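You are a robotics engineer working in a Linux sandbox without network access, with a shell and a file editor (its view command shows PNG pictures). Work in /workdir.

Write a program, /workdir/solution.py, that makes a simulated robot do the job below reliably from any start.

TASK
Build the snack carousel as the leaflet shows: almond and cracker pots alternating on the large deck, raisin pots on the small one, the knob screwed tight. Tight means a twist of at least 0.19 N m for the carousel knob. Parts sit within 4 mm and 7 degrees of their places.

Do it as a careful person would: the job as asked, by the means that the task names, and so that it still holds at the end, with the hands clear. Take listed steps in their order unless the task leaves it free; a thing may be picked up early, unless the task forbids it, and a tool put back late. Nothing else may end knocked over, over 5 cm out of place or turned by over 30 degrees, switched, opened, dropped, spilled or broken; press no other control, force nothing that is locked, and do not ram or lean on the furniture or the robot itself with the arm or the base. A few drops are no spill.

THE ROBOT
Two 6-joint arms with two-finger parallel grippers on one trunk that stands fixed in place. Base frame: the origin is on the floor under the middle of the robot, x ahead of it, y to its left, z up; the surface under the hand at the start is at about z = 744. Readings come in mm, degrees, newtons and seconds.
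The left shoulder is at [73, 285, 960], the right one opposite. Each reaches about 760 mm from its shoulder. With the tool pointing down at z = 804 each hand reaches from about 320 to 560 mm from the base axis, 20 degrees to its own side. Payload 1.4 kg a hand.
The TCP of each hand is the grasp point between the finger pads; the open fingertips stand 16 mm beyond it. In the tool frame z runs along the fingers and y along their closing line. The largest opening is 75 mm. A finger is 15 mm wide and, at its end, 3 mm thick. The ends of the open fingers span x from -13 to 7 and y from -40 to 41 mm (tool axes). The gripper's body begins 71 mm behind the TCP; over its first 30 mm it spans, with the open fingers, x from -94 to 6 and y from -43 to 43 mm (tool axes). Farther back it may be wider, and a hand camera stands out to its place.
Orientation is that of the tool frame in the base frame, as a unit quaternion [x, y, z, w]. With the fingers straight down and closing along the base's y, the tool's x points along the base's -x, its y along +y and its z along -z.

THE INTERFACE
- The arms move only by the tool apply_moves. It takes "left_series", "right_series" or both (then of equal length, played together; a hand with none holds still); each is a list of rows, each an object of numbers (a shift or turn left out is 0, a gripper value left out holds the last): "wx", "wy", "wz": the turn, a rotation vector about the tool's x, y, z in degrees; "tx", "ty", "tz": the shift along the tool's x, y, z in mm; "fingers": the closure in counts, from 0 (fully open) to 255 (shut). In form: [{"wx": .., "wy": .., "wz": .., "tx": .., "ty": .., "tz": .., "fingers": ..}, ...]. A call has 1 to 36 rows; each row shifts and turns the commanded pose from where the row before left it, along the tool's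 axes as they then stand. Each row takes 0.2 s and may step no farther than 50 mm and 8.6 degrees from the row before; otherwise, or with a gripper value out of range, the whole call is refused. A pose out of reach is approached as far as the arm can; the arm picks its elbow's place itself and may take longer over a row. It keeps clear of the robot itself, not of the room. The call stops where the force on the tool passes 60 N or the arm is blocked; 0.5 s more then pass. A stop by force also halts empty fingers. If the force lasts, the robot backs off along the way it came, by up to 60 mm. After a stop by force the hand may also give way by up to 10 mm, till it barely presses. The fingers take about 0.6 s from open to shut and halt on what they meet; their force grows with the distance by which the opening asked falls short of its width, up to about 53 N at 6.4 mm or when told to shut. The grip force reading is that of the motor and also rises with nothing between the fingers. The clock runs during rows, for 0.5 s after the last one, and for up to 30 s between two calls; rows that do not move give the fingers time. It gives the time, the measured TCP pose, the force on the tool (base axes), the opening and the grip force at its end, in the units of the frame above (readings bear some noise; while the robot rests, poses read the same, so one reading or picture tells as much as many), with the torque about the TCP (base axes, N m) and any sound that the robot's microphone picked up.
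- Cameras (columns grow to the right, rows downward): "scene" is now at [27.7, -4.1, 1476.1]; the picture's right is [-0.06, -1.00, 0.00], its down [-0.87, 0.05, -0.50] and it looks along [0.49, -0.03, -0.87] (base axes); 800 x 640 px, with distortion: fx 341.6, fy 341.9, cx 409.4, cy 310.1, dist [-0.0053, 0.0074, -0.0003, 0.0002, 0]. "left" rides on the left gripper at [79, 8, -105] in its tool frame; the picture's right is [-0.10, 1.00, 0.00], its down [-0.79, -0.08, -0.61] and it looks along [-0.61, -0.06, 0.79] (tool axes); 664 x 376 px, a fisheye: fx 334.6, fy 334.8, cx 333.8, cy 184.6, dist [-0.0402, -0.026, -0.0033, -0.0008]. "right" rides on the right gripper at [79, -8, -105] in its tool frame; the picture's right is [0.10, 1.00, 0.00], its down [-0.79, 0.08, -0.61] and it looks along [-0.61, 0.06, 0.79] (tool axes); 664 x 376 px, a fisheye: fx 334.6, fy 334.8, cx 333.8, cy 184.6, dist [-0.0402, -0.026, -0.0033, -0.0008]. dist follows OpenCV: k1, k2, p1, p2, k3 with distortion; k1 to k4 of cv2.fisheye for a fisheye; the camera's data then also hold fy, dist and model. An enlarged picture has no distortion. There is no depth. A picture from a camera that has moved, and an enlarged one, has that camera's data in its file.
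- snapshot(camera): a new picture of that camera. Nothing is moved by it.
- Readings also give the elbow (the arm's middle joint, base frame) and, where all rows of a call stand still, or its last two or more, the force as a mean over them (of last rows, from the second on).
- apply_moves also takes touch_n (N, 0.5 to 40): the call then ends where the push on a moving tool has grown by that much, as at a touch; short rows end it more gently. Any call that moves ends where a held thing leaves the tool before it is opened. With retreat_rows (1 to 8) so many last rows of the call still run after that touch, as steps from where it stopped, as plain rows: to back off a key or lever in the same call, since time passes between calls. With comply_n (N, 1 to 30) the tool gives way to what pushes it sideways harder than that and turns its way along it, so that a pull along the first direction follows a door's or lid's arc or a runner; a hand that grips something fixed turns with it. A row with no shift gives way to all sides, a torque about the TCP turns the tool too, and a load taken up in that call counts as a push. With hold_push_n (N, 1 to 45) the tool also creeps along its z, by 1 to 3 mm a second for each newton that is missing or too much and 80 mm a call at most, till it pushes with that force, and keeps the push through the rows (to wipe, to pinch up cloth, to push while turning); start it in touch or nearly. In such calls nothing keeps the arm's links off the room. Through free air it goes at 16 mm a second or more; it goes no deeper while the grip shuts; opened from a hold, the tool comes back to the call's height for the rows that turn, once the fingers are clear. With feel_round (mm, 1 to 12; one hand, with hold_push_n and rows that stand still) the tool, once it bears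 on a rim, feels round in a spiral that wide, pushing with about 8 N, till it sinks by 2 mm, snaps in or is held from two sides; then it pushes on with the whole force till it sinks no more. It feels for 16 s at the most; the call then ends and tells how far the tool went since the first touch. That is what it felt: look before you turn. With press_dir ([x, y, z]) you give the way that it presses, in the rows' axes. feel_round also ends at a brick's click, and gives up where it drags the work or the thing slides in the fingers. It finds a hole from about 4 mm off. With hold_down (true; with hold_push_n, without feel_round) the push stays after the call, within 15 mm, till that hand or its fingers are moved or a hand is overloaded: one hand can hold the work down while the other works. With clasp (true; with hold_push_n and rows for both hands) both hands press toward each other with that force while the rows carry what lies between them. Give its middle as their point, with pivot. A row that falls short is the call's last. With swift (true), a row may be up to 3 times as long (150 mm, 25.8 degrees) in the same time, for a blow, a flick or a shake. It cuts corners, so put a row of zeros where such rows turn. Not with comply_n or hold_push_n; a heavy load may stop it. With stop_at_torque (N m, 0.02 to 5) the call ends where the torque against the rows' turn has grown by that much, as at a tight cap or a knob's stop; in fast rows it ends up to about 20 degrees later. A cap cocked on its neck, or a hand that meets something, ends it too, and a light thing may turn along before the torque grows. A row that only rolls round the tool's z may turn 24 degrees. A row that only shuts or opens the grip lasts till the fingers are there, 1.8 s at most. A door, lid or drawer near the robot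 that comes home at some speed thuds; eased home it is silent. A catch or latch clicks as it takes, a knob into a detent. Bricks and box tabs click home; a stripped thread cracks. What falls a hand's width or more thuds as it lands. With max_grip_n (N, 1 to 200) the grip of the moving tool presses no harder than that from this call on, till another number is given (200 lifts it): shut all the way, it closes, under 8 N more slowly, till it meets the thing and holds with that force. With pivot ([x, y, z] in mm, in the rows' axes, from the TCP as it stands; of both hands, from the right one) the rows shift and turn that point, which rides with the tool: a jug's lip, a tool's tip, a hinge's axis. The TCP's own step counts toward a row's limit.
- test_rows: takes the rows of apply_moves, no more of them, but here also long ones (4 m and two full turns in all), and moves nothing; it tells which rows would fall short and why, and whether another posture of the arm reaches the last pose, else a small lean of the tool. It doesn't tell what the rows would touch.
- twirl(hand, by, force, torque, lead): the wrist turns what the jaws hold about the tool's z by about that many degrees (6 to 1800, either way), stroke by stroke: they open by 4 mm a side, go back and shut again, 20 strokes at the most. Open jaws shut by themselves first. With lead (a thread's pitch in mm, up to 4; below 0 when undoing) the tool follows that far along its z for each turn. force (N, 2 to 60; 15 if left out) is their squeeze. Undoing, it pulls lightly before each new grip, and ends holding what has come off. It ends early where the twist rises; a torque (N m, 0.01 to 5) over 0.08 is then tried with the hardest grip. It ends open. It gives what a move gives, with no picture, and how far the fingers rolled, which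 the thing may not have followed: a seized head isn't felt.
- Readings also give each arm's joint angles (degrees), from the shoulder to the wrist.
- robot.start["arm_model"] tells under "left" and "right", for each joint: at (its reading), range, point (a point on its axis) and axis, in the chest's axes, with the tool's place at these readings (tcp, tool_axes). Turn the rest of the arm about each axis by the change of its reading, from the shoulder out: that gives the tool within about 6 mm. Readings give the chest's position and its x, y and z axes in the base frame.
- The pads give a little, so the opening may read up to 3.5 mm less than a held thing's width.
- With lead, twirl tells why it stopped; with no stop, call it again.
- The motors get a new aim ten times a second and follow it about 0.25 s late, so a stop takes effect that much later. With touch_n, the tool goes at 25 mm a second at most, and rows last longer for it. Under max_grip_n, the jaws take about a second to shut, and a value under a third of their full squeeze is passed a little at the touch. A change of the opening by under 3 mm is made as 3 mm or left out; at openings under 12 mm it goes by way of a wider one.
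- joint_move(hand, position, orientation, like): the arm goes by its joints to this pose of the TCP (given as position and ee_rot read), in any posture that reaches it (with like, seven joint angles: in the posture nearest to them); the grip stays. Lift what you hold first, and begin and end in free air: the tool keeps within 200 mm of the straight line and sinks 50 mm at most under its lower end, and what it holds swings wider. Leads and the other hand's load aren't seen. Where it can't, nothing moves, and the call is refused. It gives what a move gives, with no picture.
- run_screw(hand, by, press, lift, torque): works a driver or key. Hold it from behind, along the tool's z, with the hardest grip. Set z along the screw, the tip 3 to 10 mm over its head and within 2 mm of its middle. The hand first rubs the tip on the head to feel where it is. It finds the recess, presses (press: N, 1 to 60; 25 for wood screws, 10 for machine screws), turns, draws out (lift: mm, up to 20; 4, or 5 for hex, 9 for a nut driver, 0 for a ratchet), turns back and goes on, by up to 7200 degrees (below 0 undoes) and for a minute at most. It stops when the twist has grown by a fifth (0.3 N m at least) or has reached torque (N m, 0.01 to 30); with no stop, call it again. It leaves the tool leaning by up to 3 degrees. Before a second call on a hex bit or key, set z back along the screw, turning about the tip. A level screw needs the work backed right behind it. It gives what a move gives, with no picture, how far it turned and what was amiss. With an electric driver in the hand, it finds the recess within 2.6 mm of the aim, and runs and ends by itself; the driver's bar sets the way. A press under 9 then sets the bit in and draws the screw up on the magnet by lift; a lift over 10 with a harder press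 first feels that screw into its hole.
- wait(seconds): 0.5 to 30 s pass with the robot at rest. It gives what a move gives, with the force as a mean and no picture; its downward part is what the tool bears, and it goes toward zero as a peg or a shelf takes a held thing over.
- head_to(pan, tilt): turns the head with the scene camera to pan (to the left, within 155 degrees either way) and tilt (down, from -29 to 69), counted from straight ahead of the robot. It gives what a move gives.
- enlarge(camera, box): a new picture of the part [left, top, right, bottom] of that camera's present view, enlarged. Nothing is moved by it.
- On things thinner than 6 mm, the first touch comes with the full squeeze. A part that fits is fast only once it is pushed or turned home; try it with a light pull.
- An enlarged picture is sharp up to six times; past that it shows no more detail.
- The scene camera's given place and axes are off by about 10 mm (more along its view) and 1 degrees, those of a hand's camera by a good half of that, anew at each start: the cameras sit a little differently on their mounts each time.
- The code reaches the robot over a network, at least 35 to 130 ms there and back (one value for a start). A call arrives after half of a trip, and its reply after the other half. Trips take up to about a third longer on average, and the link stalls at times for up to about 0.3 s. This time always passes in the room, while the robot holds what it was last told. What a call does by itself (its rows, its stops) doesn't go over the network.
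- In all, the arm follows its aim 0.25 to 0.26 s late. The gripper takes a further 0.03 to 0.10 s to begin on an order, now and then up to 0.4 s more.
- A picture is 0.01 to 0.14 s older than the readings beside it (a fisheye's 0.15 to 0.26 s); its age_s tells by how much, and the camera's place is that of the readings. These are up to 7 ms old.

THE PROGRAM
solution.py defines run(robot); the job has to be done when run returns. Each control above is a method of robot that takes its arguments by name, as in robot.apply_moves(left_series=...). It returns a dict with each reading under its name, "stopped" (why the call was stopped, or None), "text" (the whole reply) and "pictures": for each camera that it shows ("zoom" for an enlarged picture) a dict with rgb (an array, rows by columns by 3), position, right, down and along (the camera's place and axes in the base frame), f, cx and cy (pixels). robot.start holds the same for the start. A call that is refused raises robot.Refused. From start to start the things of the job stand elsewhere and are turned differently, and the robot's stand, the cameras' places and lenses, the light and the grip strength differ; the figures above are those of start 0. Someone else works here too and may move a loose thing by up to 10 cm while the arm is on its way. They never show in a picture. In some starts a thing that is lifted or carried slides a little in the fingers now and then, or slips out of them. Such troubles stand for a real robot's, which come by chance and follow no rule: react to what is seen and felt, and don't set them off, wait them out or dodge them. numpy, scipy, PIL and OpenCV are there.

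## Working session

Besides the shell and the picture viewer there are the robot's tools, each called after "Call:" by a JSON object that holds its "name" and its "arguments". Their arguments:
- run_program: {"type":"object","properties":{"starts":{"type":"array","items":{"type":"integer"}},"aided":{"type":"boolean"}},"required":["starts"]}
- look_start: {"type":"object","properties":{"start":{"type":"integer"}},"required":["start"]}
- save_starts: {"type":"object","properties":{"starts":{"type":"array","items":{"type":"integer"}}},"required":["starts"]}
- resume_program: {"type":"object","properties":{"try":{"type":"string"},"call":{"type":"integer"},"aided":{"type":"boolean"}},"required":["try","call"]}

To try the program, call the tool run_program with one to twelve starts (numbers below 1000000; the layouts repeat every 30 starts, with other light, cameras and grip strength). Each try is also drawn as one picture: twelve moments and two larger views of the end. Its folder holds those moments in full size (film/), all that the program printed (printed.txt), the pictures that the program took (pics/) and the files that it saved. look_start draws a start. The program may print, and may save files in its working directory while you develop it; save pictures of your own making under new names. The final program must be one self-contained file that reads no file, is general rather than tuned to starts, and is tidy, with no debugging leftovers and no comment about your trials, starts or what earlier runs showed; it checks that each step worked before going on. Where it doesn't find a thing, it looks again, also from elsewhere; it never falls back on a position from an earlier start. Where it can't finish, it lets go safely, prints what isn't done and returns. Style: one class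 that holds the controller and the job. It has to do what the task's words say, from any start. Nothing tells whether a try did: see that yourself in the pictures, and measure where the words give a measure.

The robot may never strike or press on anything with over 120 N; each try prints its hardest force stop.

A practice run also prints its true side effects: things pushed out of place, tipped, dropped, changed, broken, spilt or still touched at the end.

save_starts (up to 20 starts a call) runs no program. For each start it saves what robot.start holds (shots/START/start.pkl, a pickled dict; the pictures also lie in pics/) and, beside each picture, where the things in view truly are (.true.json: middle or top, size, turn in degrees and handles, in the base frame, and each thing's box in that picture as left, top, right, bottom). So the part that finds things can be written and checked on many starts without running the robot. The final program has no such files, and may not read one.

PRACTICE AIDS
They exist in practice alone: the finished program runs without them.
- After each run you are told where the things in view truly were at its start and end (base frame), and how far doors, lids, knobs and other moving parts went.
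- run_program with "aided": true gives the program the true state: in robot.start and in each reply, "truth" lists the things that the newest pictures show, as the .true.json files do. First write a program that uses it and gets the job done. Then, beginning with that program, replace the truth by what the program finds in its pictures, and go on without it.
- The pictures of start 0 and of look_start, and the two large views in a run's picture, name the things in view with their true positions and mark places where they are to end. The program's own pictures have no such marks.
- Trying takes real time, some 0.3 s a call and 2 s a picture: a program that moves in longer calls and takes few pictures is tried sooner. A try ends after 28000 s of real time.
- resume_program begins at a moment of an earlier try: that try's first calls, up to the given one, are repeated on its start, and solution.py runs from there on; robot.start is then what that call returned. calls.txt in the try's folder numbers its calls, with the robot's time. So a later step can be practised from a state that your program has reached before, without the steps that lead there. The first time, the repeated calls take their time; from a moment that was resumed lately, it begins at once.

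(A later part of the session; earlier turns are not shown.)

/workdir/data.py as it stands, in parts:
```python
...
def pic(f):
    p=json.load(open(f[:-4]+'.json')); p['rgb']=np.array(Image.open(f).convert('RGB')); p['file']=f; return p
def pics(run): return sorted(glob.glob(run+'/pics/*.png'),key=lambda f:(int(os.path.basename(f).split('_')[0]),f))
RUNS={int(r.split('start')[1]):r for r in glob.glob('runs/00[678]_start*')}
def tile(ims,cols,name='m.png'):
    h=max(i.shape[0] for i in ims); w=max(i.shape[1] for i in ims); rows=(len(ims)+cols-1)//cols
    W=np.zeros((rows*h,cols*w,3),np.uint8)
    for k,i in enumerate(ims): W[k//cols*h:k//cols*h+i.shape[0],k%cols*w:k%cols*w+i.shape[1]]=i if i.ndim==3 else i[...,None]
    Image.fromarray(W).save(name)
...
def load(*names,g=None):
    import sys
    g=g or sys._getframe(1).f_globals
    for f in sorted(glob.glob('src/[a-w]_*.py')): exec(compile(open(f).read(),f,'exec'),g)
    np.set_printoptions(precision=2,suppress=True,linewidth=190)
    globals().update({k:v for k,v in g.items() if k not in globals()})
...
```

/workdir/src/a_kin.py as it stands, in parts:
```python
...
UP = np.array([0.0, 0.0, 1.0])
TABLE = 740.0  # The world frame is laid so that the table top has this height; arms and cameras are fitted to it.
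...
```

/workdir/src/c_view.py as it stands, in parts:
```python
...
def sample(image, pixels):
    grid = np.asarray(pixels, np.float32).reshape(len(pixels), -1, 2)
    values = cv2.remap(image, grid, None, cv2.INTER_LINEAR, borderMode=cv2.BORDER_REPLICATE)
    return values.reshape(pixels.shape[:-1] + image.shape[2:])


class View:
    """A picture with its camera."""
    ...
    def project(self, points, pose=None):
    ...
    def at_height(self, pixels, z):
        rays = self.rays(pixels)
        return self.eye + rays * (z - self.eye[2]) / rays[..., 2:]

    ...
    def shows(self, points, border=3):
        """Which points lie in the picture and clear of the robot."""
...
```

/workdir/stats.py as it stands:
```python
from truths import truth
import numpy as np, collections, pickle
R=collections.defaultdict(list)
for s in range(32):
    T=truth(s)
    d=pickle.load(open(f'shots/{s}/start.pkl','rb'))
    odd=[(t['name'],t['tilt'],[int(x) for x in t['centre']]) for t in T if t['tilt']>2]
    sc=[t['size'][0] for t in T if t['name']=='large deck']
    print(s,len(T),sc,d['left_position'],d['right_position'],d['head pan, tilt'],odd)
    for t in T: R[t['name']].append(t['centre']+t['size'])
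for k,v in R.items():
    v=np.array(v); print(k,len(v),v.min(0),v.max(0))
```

```bash
cd /workdir && cat src/x_rec.py src/x_19.py src/x6.py data.py truths.py cols.py mock.py
```

```text
import pickle, time, traceback
np.set_printoptions(precision=2,suppress=True,linewidth=170)
class Rec:
    def __init__(s,robot):
        s.r=robot; s.start=robot.start; s.Refused=robot.Refused; s.log=[('start',{},s.strip(robot.start))]
    def strip(s,r):
        o=dict(r); o['pictures']={c:{k:v for k,v in p.items() if k!='rgb'} for c,p in r.get('pictures',{}).items()}; return o
    def __getattr__(s,n):
        def f(**k):
            r=getattr(s.r,n)(**k); s.log.append((n,k,s.strip(r)))
            for l in r['text'].split('\n'):
                if l and not r.get('pictures') and not l.startswith(('t:','left','right','chest','head','scene','zoom','Picture','picture','truth')): print('   !! call',len(s.log)-1,l[:200])
            return r
        return f
    def save(s): pickle.dump(s.log,open('log.pkl','wb'))
P19=[('almond pot', [[0.875, -0.485, 0.0, 388.574], [0.485, 0.875, 0.0, -385.052], [0.0, 0.0, 1.0, 744.368], [0.0, 0.0, 0.0, 1.0]]), ('almond pot', [[0.174, -0.985, 0.0, 497.539], [0.985, 0.174, 0.0, -279.723], [0.0, 0.0, 1.0, 744.228], [0.0, 0.0, 0.0, 1.0]]), ('almond pot', [[-0.766, 0.643, 0.0, 581.236], [-0.643, -0.766, 0.0, -425.207], [0.0, 0.0, 1.0, 744.191], [0.0, 0.0, 0.0, 1.0]]), ('collar', [[-0.515, -0.857, 0.0, 474.894], [0.857, -0.515, 0.0, -426.624], [0.0, 0.0, 1.0, 745.159], [0.0, 0.0, 0.0, 1.0]]), ('knob', [[-0.829, -0.559, 0.0, 554.024], [0.559, -0.829, 0.0, -491.145], [0.0, 0.0, 1.0, 745.144], [0.0, 0.0, 0.0, 1.0]]), ('cracker pot', [[0.5, 0.866, 0.0, 462.66], [-0.866, 0.5, 0.0, -191.084], [0.0, 0.0, 1.0, 744.453], [0.0, 0.0, 0.0, 1.0]]), ('cracker pot', [[-0.342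, -0.94, 0.0, 579.364], [0.94, -0.342, 0.0, -255.332], [0.0, 0.0, 1.0, 744.369], [0.0, 0.0, 0.0, 1.0]]), ('cracker pot', [[-0.588, -0.809, 0.0, 590.936], [0.809, -0.588, 0.0, -323.346], [0.0, 0.0, 1.0, 744.449], [0.0, 0.0, 0.0, 1.0]]), ('large deck', [[0.551, -0.834, 0.0, 352.346], [0.834, 0.551, 0.0, 250.37], [0.0, 0.0, 1.0, 745.278], [0.0, 0.0, 0.0, 1.0]]), ('long spacer', [[0.985, -0.174, 0.0, 400.877], [0.174, 0.985, 0.0, -286.625], [0.0, 0.0, 1.0, 745.275], [0.0, 0.0, 0.0, 1.0]]), ('raisin pot', [[0.156, 0.988, 0.0, 454.568], [-0.988, 0.156, 0.0, -491.011], [0.0, 0.0, 1.0, 744.204], [0.0, 0.0, 0.0, 1.0]]), ('raisin pot', [[0.94, -0.342, 0.0, 491.061], [0.342, 0.94, 0.0, -355.848], [0.0, 0.0, 1.0, 744.308], [0.0, 0.0, 0.0, 1.0]]), ('raisin pot', [[0.956, 0.292, 0.0, 621.846], [-0.292, 0.956, 0.0, -514.023], [0.0, 0.0, 1.0, 743.962], [0.0, 0.0, 0.0, 1.0]]), ('short spacer', [[-0.707, 0.707, 0.0, 514.753], [-0.707, -0.707, 0.0, -150.77], [0.0, 0.0, 1.0, 744.902], [0.0, 0.0, 0.0, 1.0]]), ('small deck', [[-0.5, -0.866, 0.0, 420.616], [0.866, -0.5, 0.0, 461.604], [0.0, 0.0, 1.0, 745.206], [0.0, 0.0, 0.0, 1.0]]), ('bearing', [[0.985, -0.174, 0.0, 386.709], [0.174, 0.985, 0.0, -204.183], [0.0, 0.0, 1.0, 744.391], [0.0, 0.0, 0.0, 1.0]]), ('foot', [[1.0, -0.0, 0.0, 461.874], [0.0, 1.0, 0.0, -17.291], [0.0, 0.0, 1.0, 737.602], [0.0, 0.0, 0.0, 1.0]])]
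C19=[[0.13238, -0.81881, 0.55859, 19.55829], [-0.99112, -0.10219, 0.08509, 11.20403], [-0.01259, -0.5649, -0.82507, 1491.41865], [0.0, 0.0, 0.0, 1.0]]
class X(CarouselBuilder):
    def survey(self):
        self.clear_view(); dz=TABLE-P19[-1][1][2][3]; sc=1.07
        fix=lambda p:frame(Rotation.from_matrix(np.array(p)[:3,:3]).as_matrix(),np.array(p)[:3,3]+dz*UP)
        P=[Part(k,fix(p),sc) for k,p in P19]
        for p in P: p.pose=frame(spin(UP,np.degrees(np.arctan2(p.pose[1,0],p.pose[0,0]))),[*p.pose[:2,3],TABLE+9*sc*(p.kind!='foot')])
        self.foot=P[-1]; self.stack=[self.foot]; self.loose=P[:-1]; self.head=Head(fix(C19)); self.estimate=Estimate(sc); self.scene_views=[]
        self.boxes+=[(frame(spin(UP,5.5)@spin([0,1,0],33),[600,10,TABLE]),np.array([2,215,300])),(frame(spin(UP,5.5),[500,-665,TABLE]),np.array([900,50,900]))]
        self.boards=[(frame(spin(UP,9),[490,-355,TABLE]),np.array([112,210,9*sc]))]
        self.start_estimate()
    def start_estimate(self):
        self.estimate.enter(self.estimate,[1])
        for a in self.arms: self.estimate.enter(a,Arm.SPREAD)
        for p in self.parts: self.estimate.enter(p,freedom(p,1))
    def fetch(self,arm,part,goal,entry):
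        for k in range(3):
            self.take(arm,part,self.plan(arm,part,goal,entry))
            if arm.width>10: return
            arm.held=None; self.loose.append(part); self.estimate.enter(part,freedom(part,8)); self.glide(arm,shifted(arm.tool,30*UP),opening=75); print(self.observe(self.hand_view(arm),search=True),part.middle)
        raise Trouble('slips')
    def rep(self,arm,tool,entry,tag):
        d=difference(arm.tool@arm.held.pose,tool@arm.held.pose); d[2]-=entry; print('  ',tag,d,'F',arm.force,arm.width); return d[2]
    def thread(self,arm,kind):
        part=[p for p in self.loose if p.kind==kind][0]; z=self.stack[-1].top[2] if len(self.stack)>1 else self.foot.on_axis(20*part.scale)[2]
        goal=part.at(frame(pos=[*self.foot.pose[:2,3],z])); entry=self.foot.top[2]-z
        self.fetch(arm,part,goal,entry); tool,short=self.hover(arm,self.foot,goal,entry)
        at=lambda d,x=0,y=0:shifted(tool,np.array([x,y,entry+d]))
        depth=min(21,entry-short); Z=lambda:(arm.tool@arm.held.pose)[2,3]-(tool@arm.held.pose)[2,3]-entry
        def star(k):
            rows=[]
            for j in range(2):
                t=np.radians(67*(2*k+j)); rows+=[at(-depth,r*np.cos(t),r*np.sin(t)) for r in (1.5,3,1.5,0,-1.5,-3,-1.5,0)]
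            self.steer(arm,rows,touching=True)
        def rock(k):
            rows=[]; p=self.foot.on_axis(172*part.scale)
            for j,t in enumerate(np.radians(np.arange(16)*40+100*k)):
                e=np.array([np.cos(t),np.sin(t),0]); g=min(1,(j+1)/3,(15-j)/3); rows.append(turn_about(p,spin(np.cross(UP,e),-3*g))@at(-depth,*(2.5*g*e[:2])))
            self.steer(arm,rows,touching=True)
        def feel(k):
            self.steer(arm,[at(Z())],touching=True)
            self.play(arm,[arm.command]*3,touching=True,hold_push_n=5,feel_round=2.5,press_dir=(arm.tool[:3,:3].T@-UP).tolist()); arm.command=arm.reading
        for m in ([star,rock]*4+[feel]*3 if kind in('bearing','large deck') else [])+[rock]:
            self.glide(arm,at(5),4); self.settle(arm,at(4),0.7); self.glide(arm,at(-depth),3,touching=True); zs=[Z()]; t0=self.robot.log[-1][2]['t']
            for k in range(8 if m is not feel else 2):
                if zs[-1]<-min(16.5,depth-2): break
                m(k); zs.append(Z())
            print('   ',m.__name__,np.array(zs).round(1),'%.0fs'%(self.robot.log[-1][2]['t']-t0),arm.width)
        for d in np.linspace(-depth,short-entry,2+int((entry-short-depth)/25))[1:]:
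            self.glide(arm,at(d),7); self.rep(arm,tool,entry,'slide%d'%d)
        self.hand_view(arm)
        self.let_go(arm,goal.at(tool@arm.held.pose),self.stack,[.4,.4,.3,.2,.2,10*(kind in DECKS)])
        print(self.observe(self.hand_view(arm),search=True))
    def pot(self,arm,kind,deck,i):
        part=min([p for p in self.loose if p.kind==kind],key=lambda p:p.middle[0]); goal=part.at(deck.pose@frame(pos=[*deck.drums[2+i,:2],8*deck.scale]))
        self.fetch(arm,part,goal,6); tool,short=self.hover(arm,deck,goal,6)
        self.glide(arm,shifted(tool,11*UP),4); self.settle(arm,shifted(tool,10*UP),0.7); self.rep(arm,tool,0,'above')
        self.glide(arm,shifted(tool,-1*UP),3,touching=True); self.rep(arm,tool,0,'down')
        self.let_go(arm,goal.at(tool@arm.held.pose),self.pots,[1,1,.3,.2,.2,0]); p0=deck.pose; self.estimate.loosen([deck],[0,0,0,0,0,5])
        print(self.observe(self.hand_view(arm),search=True),difference(deck.pose,p0),self.pots[-1].middle-goal.middle)
def run(robot):
    robot=Rec(robot); x=X(robot)
    try:
        x.survey(); x.calibrate(); R,L=x.right,x.left
        x.thread(R,'bearing'); x.park(R); x.thread(L,'large deck'); x.park(L)
        raise Trouble()
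        for i in range(6): x.pot(R,POTS[i%2],x.stack[2],i)
        x.thread(R,'long spacer'); x.park(R); x.thread(L,'small deck'); x.park(L)
        for i in range(3): x.pot(R,POTS[2],x.stack[4],i)
        x.thread(R,'short spacer'); x.thread(R,'collar')
    except Exception: print(traceback.format_exc())
    robot.save(); x.robot=None
    pickle.dump(dict(arms=[(a.errors,a.mount) for a in x.arms],scale=x.estimate.scale,**{k:[(p.kind,p.pose) for p in getattr(x,k)] for k in('loose','stack','pots')}),open('state.pkl','wb'))
import json,glob,os,numpy as np,pickle
from PIL import Image
from truths import truth
def pic(f):
    p=json.load(open(f[:-4]+'.json')); p['rgb']=np.array(Image.open(f).convert('RGB')); p['file']=f; return p
def pics(run): return sorted(glob.glob(run+'/pics/*.png'),key=lambda f:(int(os.path.basename(f).split('_')[0]),f))
RUNS={int(r.split('start')[1]):r for r in glob.glob('runs/00[678]_start*')}
def tile(ims,cols,name='m.png'):
    h=max(i.shape[0] for i in ims); w=max(i.shape[1] for i in ims); rows=(len(ims)+cols-1)//cols
    W=np.zeros((rows*h,cols*w,3),np.uint8)
    for k,i in enumerate(ims): W[k//cols*h:k//cols*h+i.shape[0],k%cols*w:k%cols*w+i.shape[1]]=i if i.ndim==3 else i[...,None]
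    Image.fromarray(W).save(name)
import cv2
def load(*names,g=None):
    import sys
    g=g or sys._getframe(1).f_globals
    for f in sorted(glob.glob('src/[a-w]_*.py')): exec(compile(open(f).read(),f,'exec'),g)
    np.set_printoptions(precision=2,suppress=True,linewidth=190)
    globals().update({k:v for k,v in g.items() if k not in globals()})
KIND={'thrust bearing':'bearing','brass collar':'collar','carousel knob':'knob','marble foot':'foot'}
def true_scale(T):
    a=[(t['size'][0],{'large deck':202,'small deck':156}[t['name']]) for t in T if t['name'] in('large deck','small deck')]
    return sum(x for x,_ in a)/sum(y for _,y in a)
def true_parts(T,s,upright=True):
    out=[]
    for t in T:
        k=KIND.get(t['name'],t['name'])
        if k not in DRUMS or (upright and t['tilt']>1): continue
        p=Part.around(k,np.array(t['centre']),UP,s); p.pose[:3,:3]=spin(UP,t['yaw']+90); p.t=t; out.append(p)
    return out
def draw(v,parts,k=1,im=None,col=(0,255,255)):
    if im is None: im=cv2.resize(v.rgb,None,fx=k,fy=k,interpolation=cv2.INTER_CUBIC)
    for p in parts:
        e=Edges.of(v,p,2,parts)
        for u in e.pixels: cv2.circle(im,tuple(np.round(((u+0.5)*k-0.5)*16).astype(int)),12,col,-1,cv2.LINE_AA,4)
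    return im

def replay(s):
    """arms and views of a recorded survey run"""
    F=pics(RUNS[s]); L=pickle.load(open(RUNS[s]+'/log.pkl','rb')); st=dict(L[0][2]); st['pictures']={c:pic(RUNS[s]+f'/pics/000_{c}.png') for c in('left','right')}
    A={h:Arm(h,st) for h in('left','right')}; V=[]; i=3
    for n,k,r in L[1:]:
        for h in A:
            if h+'_position' in r: A[h].read(r)
        if r['pictures']:
            v=View(pic(F[i]),A.get(k['camera'])); v.name=k['camera']; V.append(v); i+=1
    return A,V
import json,sys,glob
def truth(s):
    out={}
    for f in glob.glob(f'shots/{s}/pics/*.true.json'):
        for t in json.load(open(f))['things']:
            out[(t['name'],tuple(t.get('centre',t.get('top',[0]))))]=t
    return [out[k] for k in sorted(out)]
if __name__=='__main__':
    for s in sys.argv[1:]:
        print('--',s)
        for t in truth(s):
            print({k:v for k,v in t.items() if k!='box'}.values())
from data import *; load()
OUT={}
for s in sorted(RUNS):
    T=truth(s); sc=true_scale(T); P=true_parts(T,sc); zt=[p for p in P if p.kind=='large deck'][0].pose[2,3]-9*sc
    for p in P: p.pose=shifted(p.pose,(TABLE-zt)*UP)
    F=pics(RUNS[s]); V=[View(pic(f)) for f in F[4:8]]; head=Head(shifted(V[0].pose,(TABLE-zt)*UP)); E=Estimate(sc); E.enter(E,[.3]); E.enter(head,Head.SPREAD)
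    for p in P: E.enter(p,[.4,.4,.4,0,0,1])
    for v in V: v.carrier=head
    Q=[p for p in P if p.kind not in DECKS]; ok=[E.observe(V[i],Q,P,search=True) for i in(1,0)]
    for v in V: v.pose=head.pose
    for p in P:
        if p.kind in DECKS: p.pose=max([p.at(p.pose@frame(spin(UP,a))) for a in (0,30,60,90)],key=lambda p:support([Edges.of(V[3],p,10)])).pose
    ok+=[E.observe(V[i],P,P,search=True) for i in(2,3)]
    for v in V: v.pose=head.pose
    C={}
    def add(k,pts,p=None):
        for v in V:
            m=v.shows(pts)
            for o in P:
                if o is not p: m&=~o.hides(carry(inverse(o.pose),pts),carry(inverse(o.pose),v.eye),1)
            if m.any(): C.setdefault(k,[]).extend(sample(cv2.blur(v.rgb,(2,2)),v.project(pts[m])[None])[0])
    a=np.linspace(0,6.28,40); ring=lambda r,z,c=(0,0):np.stack([c[0]+r*np.cos(a),c[1]+r*np.sin(a),0*a+z],1)*sc
    for p in P:
        d=DRUMS[p.kind]; e=unit((head.pose[:3,3]-p.middle)*[1,1,0]); front=lambda r,z0,z1:np.array([p.on_axis(z*sc)+r*sc*(spin(UP,t)@e) for z in np.linspace(z0,z1,8) for t in np.linspace(-45,45,10)])
        if p.kind in POTS: add(p.kind+' top',carry(p.pose,ring(12,d[0,3])),p); add(p.kind+' side',front(d[0,4],d[0,2]+3,d[0,3]-3),p); add(p.kind+' in',front(d[0,4],8,d[0,2]-16),p)
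        elif p.kind=='large deck':
            for q in d[2:]: add('white',carry(p.pose,ring(27,13.8,q[:2])),p)
        elif p.kind=='knob': add('knob top',carry(p.pose,ring(9,40)),p)
        elif p.kind in WASHERS: add(p.kind.split()[-1]+' top',carry(p.pose,ring((d[0,4]+5.3)/2,d[0,3])),p)
        if p.kind=='long spacer': add('spacer side',front(12,10,35),p)
        if p.kind in POTS and p.pose[2,3]>TABLE+5: add('board',carry(p.pose,ring(45,0)))
    add('table',np.array([(x,y,TABLE) for x in(690,720) for y in np.linspace(-450,-300,20)]))
    OUT[s]=dict(head=head.pose,dz=TABLE-zt,C={k:np.array(v) for k,v in C.items()}); print(s,ok,end=' ') if not all(ok) else 0
pickle.dump(OUT,open('cols.pkl','wb'))
import pickle,numpy as np
from scipy.spatial.transform import Rotation
class Mock:
    class Refused(Exception): pass
    def __init__(s,g,start):
        s.g=g; s.start=pickle.load(open(f'shots/{start}/start.pkl','rb')); s.s={k:v for k,v in s.start.items() if k!='pictures'}; s.n=0; s.t=0
        s.K={h:g['Kinematics'](h,s.start['arm_model'][h],np.array(s.start['chest position'])) for h in('left','right')}
        s.T={h:g['frame'](Rotation.from_quat(s.start[h+'_ee_rot']).as_matrix(),s.start[h+'_position']) for h in s.K}
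    def out(s,**k): s.n+=1; return {**s.s,'text':'','stopped':None,'pictures':{},'t':s.t,**k}
    def wait(s,seconds): s.t+=seconds; return s.out()
    def head_to(s,**k): return s.out()
    def snapshot(s,camera): return s.out(pictures={camera:s.start['pictures'][camera]})
    def enlarge(s,camera,box): return s.out(pictures={'zoom':s.start['pictures'][camera]})
    def apply_moves(s,**k):
        g=s.g
        for h in s.K:
            rows=k.get(h+'_series',[]); assert len(rows)<=36
            for r in rows:
                t=np.array([r[a] for a in('tx','ty','tz')]); w=np.array([r[a] for a in('wx','wy','wz')]); assert g['norm'](t)<=50 and g['norm'](w)<=8.6,(t,w)
                s.T[h]=s.T[h]@g['frame'](g['rotation'](w),t); q,f=s.K[h].solve(s.T[h][None]); q=q[0]; s.t+=.2
                if (q<s.K[h].limits[:,0]).any() or (q>s.K[h].limits[:,1]).any() or f[0]<10: print('MOCK limit',h,q,f)
                if 'fingers' in r: assert 0<=r['fingers']<=255; s.s[h+'_width']=75*(1-r['fingers']/255)
                s.s[h+'_position']=list(s.T[h][:3,3]); s.s[h+'_ee_rot']=list(Rotation.from_matrix(s.T[h][:3,:3]).as_quat()); s.s[h+'_joint angles']=list(np.insert(q,2,0))
        s.t+=.5; return s.out()
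if __name__=='__main__':
    import sys,os; g={}; exec(compile(open('solution.py').read(),'/workdir/solution.py','exec'),g); m=Mock(g,int(sys.argv[1]))
    g['Estimate'].observe=lambda *a,**k:True; g['fit_mount']=lambda v,m:(m,1); os.chdir('/tmp'); g['run'](m); print(m.n,'calls',m.t,'s')
```

```bash
cd /workdir && python3 stats.py | head -60; python3 truths.py 20 | head -30; python3 - <<'E'
from data import *; load()
F=pics(RUNS[20]); print(F[:10]); 
for f in F[3:6]:
    p=pic(f); print({k:(v if k!='rgb' else v.shape) for k,v in p.items()})
tile([pic(f)['rgb'] for f in (F[7],F[6],F[5],F[4])],2)
E
```

```text
0 16 [192.0] [273.5, 2.5, 969.3] [352.3, -287.8, 968.0] [-3.2, 60.3] [('cracker pot', 12, [426, -97, 776])]
1 16 [203.0] [272.3, 20.0, 966.5] [346.8, -315.8, 965.6] [-3.0, 58.4] [('almond pot', 16, [583, -126, 776]), ('long spacer', 90, [335, -225, 752])]
2 16 [195.0] [273.1, -9.7, 955.1] [362.8, -353.1, 953.8] [1.6, 59.2] [('almond pot', 17, [619, -445, 764]), ('almond pot', 14, [627, -257, 763]), ('brass collar', 23, [613, -501, 739]), ('cracker pot', 90, [572, -133, 753])]
3 16 [191.0] [271.9, 24.7, 957.0] [337.7, -279.4, 956.9] [-0.6, 55.8] [('almond pot', 17, [636, -104, 766]), ('raisin pot', 90, [679, -410, 751])]
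4 16 [201.0] [273.0, 15.7, 960.2] [308.3, -247.5, 1014.3] [-4.7, 59.1] [('raisin pot', 17, [456, -535, 762]), ('thrust bearing', 19, [358, -182, 748])]
5 16 [207.0] [273.4, -7.4, 961.8] [339.6, -288.1, 961.0] [-2.0, 61.6] [('almond pot', 19, [301, -251, 772]), ('brass collar', 32, [293, -408, 747]), ('carousel knob', 180, [340, -560, 756]), ('cracker pot', 16, [538, -366, 772]), ('long spacer', 90, [507, -114, 747])]
6 16 [192.0] [267.5, 51.7, 995.0] [306.1, -248.5, 1005.4] [2.4, 57.3] [('almond pot', 15, [613, -198, 781]), ('cracker pot', 18, [378, -212, 782]), ('cracker pot', 67, [499, -55, 779]), ('cracker pot', 13, [614, -272, 780]), ('short spacer', 90, [394, -75, 759])]
7 16 [195.0] [272.5, 3.5, 963.3] [339.2, -389.1, 963.5] [4.3, 58.6] [('almond pot', 17, [664, -453, 773])]
8 16 [194.0] [314.7, 107.7, 970.4] [310.2, -244.0, 970.1] [3.7, 57.7] [('almond pot', 90, [666, -16, 769]), ('cracker pot', 90, [668, -232, 768]), ('raisin pot', 17, [597, -443, 772]), ('thrust bearing', 18, [414, -60, 758])]
9 16 [214.0] [270.3, 20.2, 963.8] [305.2, -304.4, 998.5] [1.8, 59.6] [('long spacer', 90, [420, -91, 750])]
10 16 [194.0] [271.3, 36.9, 960.4] [202.5, -518.8, 959.0] [-5.8, 59.7] [('almond pot', 18, [667, -141, 769]), ('brass collar', 36, [484, -511, 747]), ('raisin pot', 90, [438, -457, 754])]
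11 16 [205.0] [269.6, 45.0, 1001.8] [309.9, -244.3, 970.1] [-5.6, 58.2] [('almond pot', 17, [573, -448, 781]), ('brass collar', 24, [346, -274, 755]), ('cracker pot', 90, [621, -322, 769]), ('raisin pot', 90, [595, -527, 765]), ('thrust bearing', 15, [389, -122, 757])]
12 16 [202.0] [273.0, -6.0, 966.7] [251.5, -302.8, 965.4] [-2.8, 58.8] [('brass collar', 24, [314, -375, 751]), ('cracker pot', 90, [582, -281, 765]), ('raisin pot', 90, [354, -588, 761]), ('thrust bearing', 17, [345, -146, 753])]
13 16 [208.0] [268.5, 42.6, 962.4] [339.5, -200.4, 962.5] [-0.5, 59.0] [('almond pot', 13, [577, -71, 773]), ('long spacer', 90, [630, -161, 749]), ('raisin pot', 90, [330, -217, 758]), ('raisin pot', 90, [442, -540, 758])]
14 16 [198.0] [270.9, 37.7, 974.3] [279.5, -182.6, 1005.1] [-2.6, 59.6] [('brass collar', 20, [341, -391, 758]), ('cracker pot', 16, [575, -197, 783]), ('raisin pot', 90, [398, -512, 769]), ('thrust bearing', 14, [370, -71, 760])]
15 16 [191.0] [274.0, -1.3, 966.5] [271.5, -323.3, 965.3] [0.8, 59.4] [('raisin pot', 18, [410, -595, 767])]
16 16 [204.0] [268.6, 49.6, 967.1] [306.4, -248.7, 1027.9] [3.7, 58.5] [('almond pot', 48, [595, -115, 778]), ('raisin pot', 18, [362, -472, 769])]
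17 16 [213.0] [271.3, 31.1, 973.4] [322.0, -299.6, 1018.5] [-0.1, 61.5] [('raisin pot', 90, [293, -340, 768])]
18 16 [196.0] [269.2, 41.8, 959.1] [319.8, -280.1, 958.1] [4.8, 60.9] [('cracker pot', 90, [344, -200, 757]), ('cracker pot', 15, [480, -93, 768]), ('raisin pot', 90, [363, -486, 753]), ('raisin pot', 90, [654, -440, 753])]
19 16 [216.0] [273.3, 1.6, 961.7] [181.0, -528.5, 960.2] [7.0, 56.4] []
20 16 [219.0] [270.0, 42.5, 960.7] [327.6, -216.7, 960.0] [4.4, 56.6] [('almond pot', 40, [668, -91, 775]), ('cracker pot', 11, [528, -20, 775]), ('cracker pot', 90, [700, -150, 760]), ('short spacer', 90, [435, -4, 747])]
21 16 [196.0] [272.9, 8.1, 972.7] [291.0, -267.5, 972.1] [-7.3, 59.4] [('almond pot', 12, [556, -206, 780]), ('cracker pot', 12, [543, -334, 780])]
22 16 [215.0] [265.2, 66.1, 962.6] [350.3, -257.1, 962.8] [1.0, 58.1] [('almond pot', 90, [653, -442, 762]), ('cracker pot', 20, [485, -53, 775])]
23 16 [199.0] [318.7, 102.0, 961.8] [357.4, -235.9, 961.6] [3.3, 59.5] [('carousel knob', 180, [527, -504, 757]), ('cracker pot', 90, [326, -218, 761]), ('cracker pot', 16, [604, -246, 772])]
24 16 [197.0] [273.1, 10.2, 974.3] [213.0, -515.6, 973.8] [3.4, 54.7] [('almond pot', 90, [524, -137, 772]), ('almond pot', 15, [631, -160, 783]), ('brass collar', 30, [444, -515, 760])]
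25 16 [193.0] [271.1, 37.5, 964.1] [329.2, -216.4, 963.2] [1.1, 57.6] [('almond pot', 19, [628, -92, 773]), ('cracker pot', 18, [639, -294, 773]), ('long spacer', 90, [399, -234, 750]), ('raisin pot', 90, [365, -429, 758])]
26 16 [206.0] [271.1, 18.1, 997.9] [197.9, -522.6, 967.2] [4.8, 52.9] [('almond pot', 12, [402, -399, 776]), ('raisin pot', 90, [554, -608, 762])]
27 16 [193.0] [270.5, -28.6, 957.9] [319.4, -403.3, 958.1] [-2.4, 48.0] [('almond pot', 17, [594, -620, 768]), ('almond pot', 18, [616, -223, 768]), ('cracker pot', 14, [626, -380, 767]), ('raisin pot', 90, [350, -518, 753]), ('raisin pot', 90, [401, -641, 753]), ('thrust bearing', 13, [426, -208, 745])]
28 16 [199.0] [270.8, 36.0, 967.5] [340.0, -321.5, 986.7] [5.4, 59.4] [('almond pot', 16, [543, -78, 777]), ('cracker pot', 12, [607, -268, 776]), ('cracker pot', 90, [609, -221, 766])]
29 16 [207.0] [268.1, -46.7, 971.2] [258.7, -298.1, 1025.7] [-5.8, 57.6] [('cracker pot', 18, [537, -221, 781]), ('short spacer', 28, [375, -208, 758])]
30 16 [192.0] [271.2, 34.6, 968.7] [315.7, -235.7, 968.2] [-0.4, 52.8] [('cracker pot', 13, [427, -100, 777]), ('cracker pot', 15, [586, -303, 777])]
31 16 [203.0] [273.0, 3.1, 966.7] [325.8, -300.0, 1019.4] [-3.6, 58.1] [('almond pot', 16, [583, -126, 776]), ('long spacer', 90, [329, -224, 752])]
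almond pot 96 [ 285. -620.  762.   45.   45.   57.] [668. -16. 788.  52.  52.  65.]
brass collar 32 [ 293. -566.  739.   27.   26.    9.] [ 618. -233.  761.   31.   30.   10.]
carousel knob 32 [ 340. -596.  752.   36.   36.   38.] [ 629. -291.  778.   41.   41.   43.]
cracker pot 96 [ 326. -424.  753.   45.   45.   57.] [700. -20. 788.  52.  52.  65.]
large deck 32 [350. 106. 757. 191. 191.  36.] [559. 336. 777. 219. 219.  41.]
long spacer 32 [ 329. -408.  747.   23.   22.   38.] [630. -36. 778.  26.  25.  43.]
raisin pot 96 [ 293. -641.  751.   38.   38.   44.] [698. -43. 781.  43.  43.  50.]
short spacer 32 [ 347. -455.  739.   23.   22.   17.] [569.  -4. 767.  26.  25.  19.]
small deck 32 [294. 344. 755. 148. 148.  32.] [618. 566. 775. 169. 169.  37.]
thrust bearing 32 [ 345. -286.  738.   45.   43.   11.] [507.  19. 764.  52.  49.  13.]
-- 20
dict_values(['almond pot', [528.0, -157.0, 776.0], [52.0, 52.0, 65.0], -119.0, 0, [744.0, 809.0]])
dict_values(['almond pot', [534.0, -361.0, 776.0], [52.0, 52.0, 65.0], 25.0, 0, [744.0, 809.0]])
dict_values(['almond pot', [668.0, -91.0, 775.0], [52.0, 52.0, 65.0], 9.0, 40, [731.0, 819.0]])
dict_values(['brass collar', [601.0, -369.0, 749.0], [31.0, 30.0, 10.0], -35.0, 0, [744.0, 754.0]])
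dict_values(['carousel knob', [629.0, -448.0, 766.0], [41.0, 41.0, 43.0], -100.0, 0, [744.0, 787.0]])
dict_values(['cracker pot', [437.0, -200.0, 776.0], [52.0, 52.0, 65.0], 149.0, 0, [744.0, 809.0]])
dict_values(['cracker pot', [528.0, -20.0, 775.0], [52.0, 52.0, 65.0], 94.0, 11, [738.0, 812.0]])
dict_values(['cracker pot', [700.0, -150.0, 760.0], [52.0, 52.0, 65.0], -89.0, 90, [723.0, 797.0]])
dict_values(['large deck', [486.0, 336.0, 764.0], [219.0, 219.0, 41.0], -75.0, 0, [743.0, 784.0]])
dict_values(['long spacer', [607.0, -36.0, 766.0], [26.0, 25.0, 43.0], -53.0, 0, [744.0, 787.0]])
dict_values(['raisin pot', [442.0, -369.0, 769.0], [43.0, 43.0, 50.0], -63.0, 0, [744.0, 794.0]])
dict_values(['raisin pot', [499.0, -436.0, 769.0], [43.0, 43.0, 50.0], -7.0, 0, [744.0, 794.0]])
dict_values(['raisin pot', [519.0, -259.0, 769.0], [43.0, 43.0, 50.0], 46.0, 0, [744.0, 794.0]])
dict_values(['short spacer', [435.0, -4.0, 747.0], [26.0, 25.0, 19.0], -5.0, 90, [730.0, 763.0]])
dict_values(['small deck', [452.0, 566.0, 762.0], [169.0, 169.0, 37.0], -81.0, 0, [743.0, 780.0]])
dict_values(['thrust bearing', [449.0, -75.0, 750.0], [52.0, 49.0, 13.0], -89.0, 0, [744.0, 757.0]])
['runs/007_start20/pics/000_left.png', 'runs/007_start20/pics/000_right.png', 'runs/007_start20/pics/000_scene.png', 'runs/007_start20/pics/005_scene.png', 'runs/007_start20/pics/006_zoom.png', 'runs/007_start20/pics/007_zoom.png', 'runs/007_start20/pics/008_zoom.png', 'runs/007_start20/pics/009_zoom.png', 'runs/007_start20/pics/013_right.png', 'runs/007_start20/pics/016_right.png']
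{'position': [32.4, 6.1, 1481.0], 'right': [0.0774, -0.997, 0.0], 'down': [-0.8328, -0.0647, -0.5498], 'along': [0.5482, 0.0426, -0.8353], 'f': 424.4, 'cx': 409.4, 'cy': 310.1, 'fy': 424.8, 'dist': [-0.0053, 0.0074, -0.0003, 0.0002, 0], 'model': 'radial', 'age_s': 0.029, 'rgb': (640, 800, 3), 'file': 'runs/007_start20/pics/005_scene.png'}
{'position': [32.4, 6.1, 1481.0], 'right': [0.0774, -0.997, 0.0], 'down': [-0.8328, -0.0647, -0.5498], 'along': [0.5482, 0.0426, -0.8353], 'f': 1229.2, 'cx': -322.4, 'cy': 249.1, 'age_s': 0.042, 'rgb': (640, 800, 3), 'file': 'runs/007_start20/pics/006_zoom.png'}
{'position': [32.4, 6.1, 1481.0], 'right': [0.0774, -0.997, 0.0], 'down': [-0.8328, -0.0647, -0.5498], 'along': [0.5482, 0.0426, -0.8353], 'f': 1228.7, 'cx': 93.9, 'cy': 275.1, 'age_s': 0.032, 'rgb': (640, 800, 3), 'file': 'runs/007_start20/pics/007_zoom.png'}
```

View /workdir/m.png

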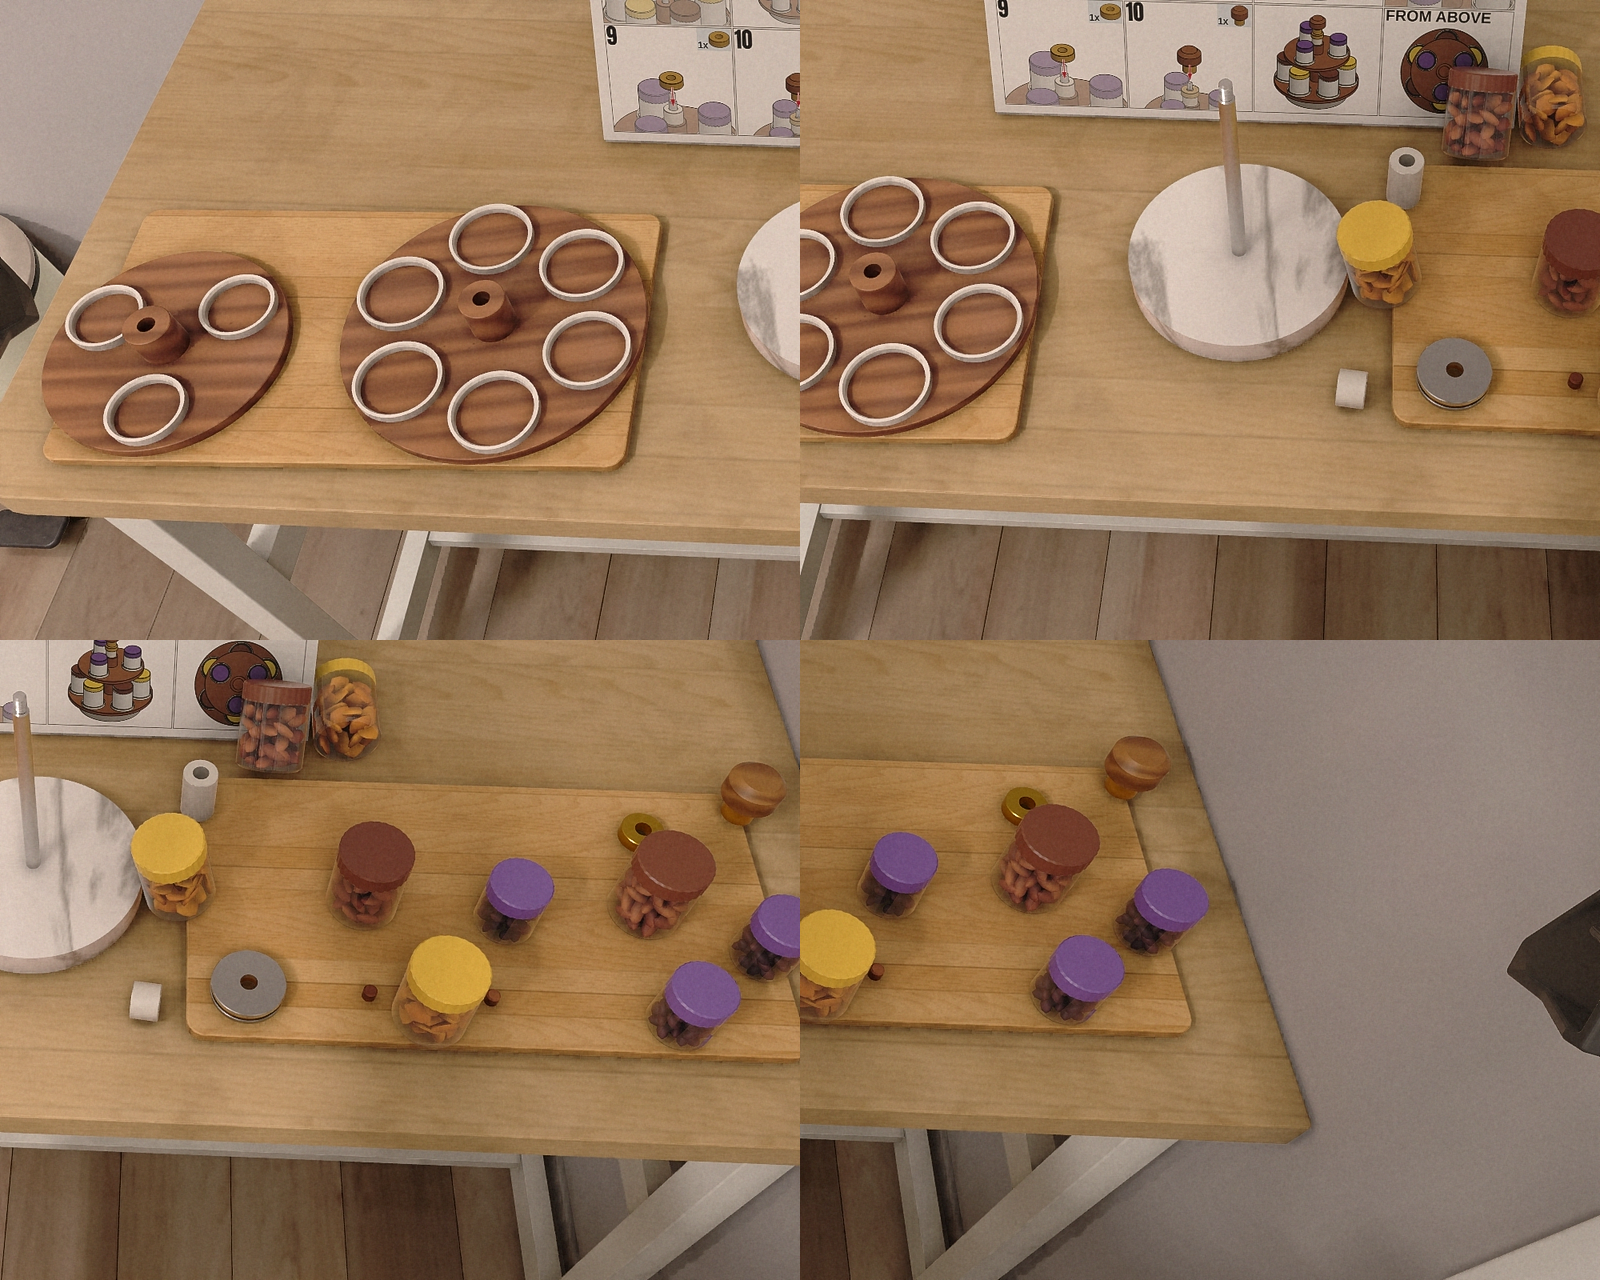

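```bash
cd /workdir && cat > src/f_find.py <<'E'
# ----------------------------------------------------------------- finding

AREA = np.array([[220, -740], [780, 700]], float)  # The part of the table that is searched.


def overhead(pictures, detail=1.4):
    """One picture, looking straight down, from several that were taken from one place."""
    tiles = [View(picture) for picture in pictures]
    eye = tiles[0].eye
    rows, columns = ((AREA[1] - AREA[0]) * detail).astype(int)
    cy, cx = (AREA[1] - eye[:2]) * detail
    whole = dict(rgb=np.zeros((rows, columns, 3), np.uint8), position=eye, right=[0, -1, 0], down=[-1, 0, 0],
                 along=-UP, f=(eye[2] - TABLE) * detail, cx=cx, cy=cy)
    view = View(whole)
    points = view.at_height(np.mgrid[:columns, :rows].T, TABLE)
    view.blocked[:] = 1
    for tile in tiles:
        shown = tile.shows(points, 0)
        view.rgb[shown], view.blocked[shown] = sample(tile.rgb, tile.project(points))[shown], 0
    view.blocked = cv2.dilate(view.blocked, np.ones((9, 9)))
    return view


E
cat > t.py <<'E'
from data import *; load(); import time
C=pickle.load(open('cols.pkl','rb')); ims=[]; S={}
def feat(c):
    l=np.log(np.asarray(c,float)+10); return np.stack([l[...,:2].mean(-1),l[...,0]-l[...,1],l[...,1]-l[...,2]],-1)
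for s in sorted(RUNS):
    t=time.time(); v=overhead([pic(f) for f in pics(RUNS[s])[4:8]]); t=time.time()-t
    ims.append(cv2.resize(v.rgb,None,fx=.25,fy=.25,interpolation=cv2.INTER_AREA))
    g=np.mgrid[380:720:5,-500:500:5,TABLE:TABLE+1].reshape(3,-1).T; g=g[v.shows(g)]; w=np.median(feat(sample(v.rgb,v.project(g)[None])[0]),0)
    S.setdefault('wood',[]).append(w)
    for k,c in C[s]['C'].items(): S.setdefault(k,[]).append(np.median(feat(c),0)-w)
for k,a in S.items(): print(k,np.median(a,0),np.std(a,0))
print(t); tile(ims,4)
E
python3 t.py
```

```text
wood [4.81 0.22 0.46] [0.08 0.07 0.13]
almond pot top [-0.43  0.26  0.03] [0.11 0.1  0.23]
almond pot side [-0.59  0.35  0.16] [0.13 0.11 0.31]
almond pot in [-0.46  0.23  0.07] [0.11 0.09 0.19]
board [-0.03 -0.01  0.13] [0.08 0.05 0.11]
collar top [-0.22  0.07  0.89] [0.11 0.08 0.35]
knob top [-0.26  0.15  0.11] [0.15 0.12 0.25]
cracker pot top [ 0.32 -0.11  0.58] [0.11 0.07 0.25]
cracker pot side [ 0.19 -0.08  0.81] [0.12 0.08 0.36]
cracker pot in [-0.27  0.11  0.41] [0.1  0.08 0.25]
white [ 0.36 -0.16 -0.35] [0.08 0.05 0.12]
spacer top [ 0.33 -0.17 -0.37] [0.09 0.05 0.13]
spacer side [ 0.12 -0.13 -0.28] [0.16 0.05 0.11]
raisin pot top [-0.34  0.13 -0.91] [0.09 0.08 0.19]
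raisin pot side [-0.49  0.25 -0.95] [0.1  0.08 0.19]
raisin pot in [-0.77  0.08 -0.11] [0.13 0.06 0.14]
bearing top [-0.13 -0.17 -0.39] [0.08 0.05 0.14]
table [ 0.02  0.01 -0.04] [0.05 0.02 0.09]
0.7491858005523682
```

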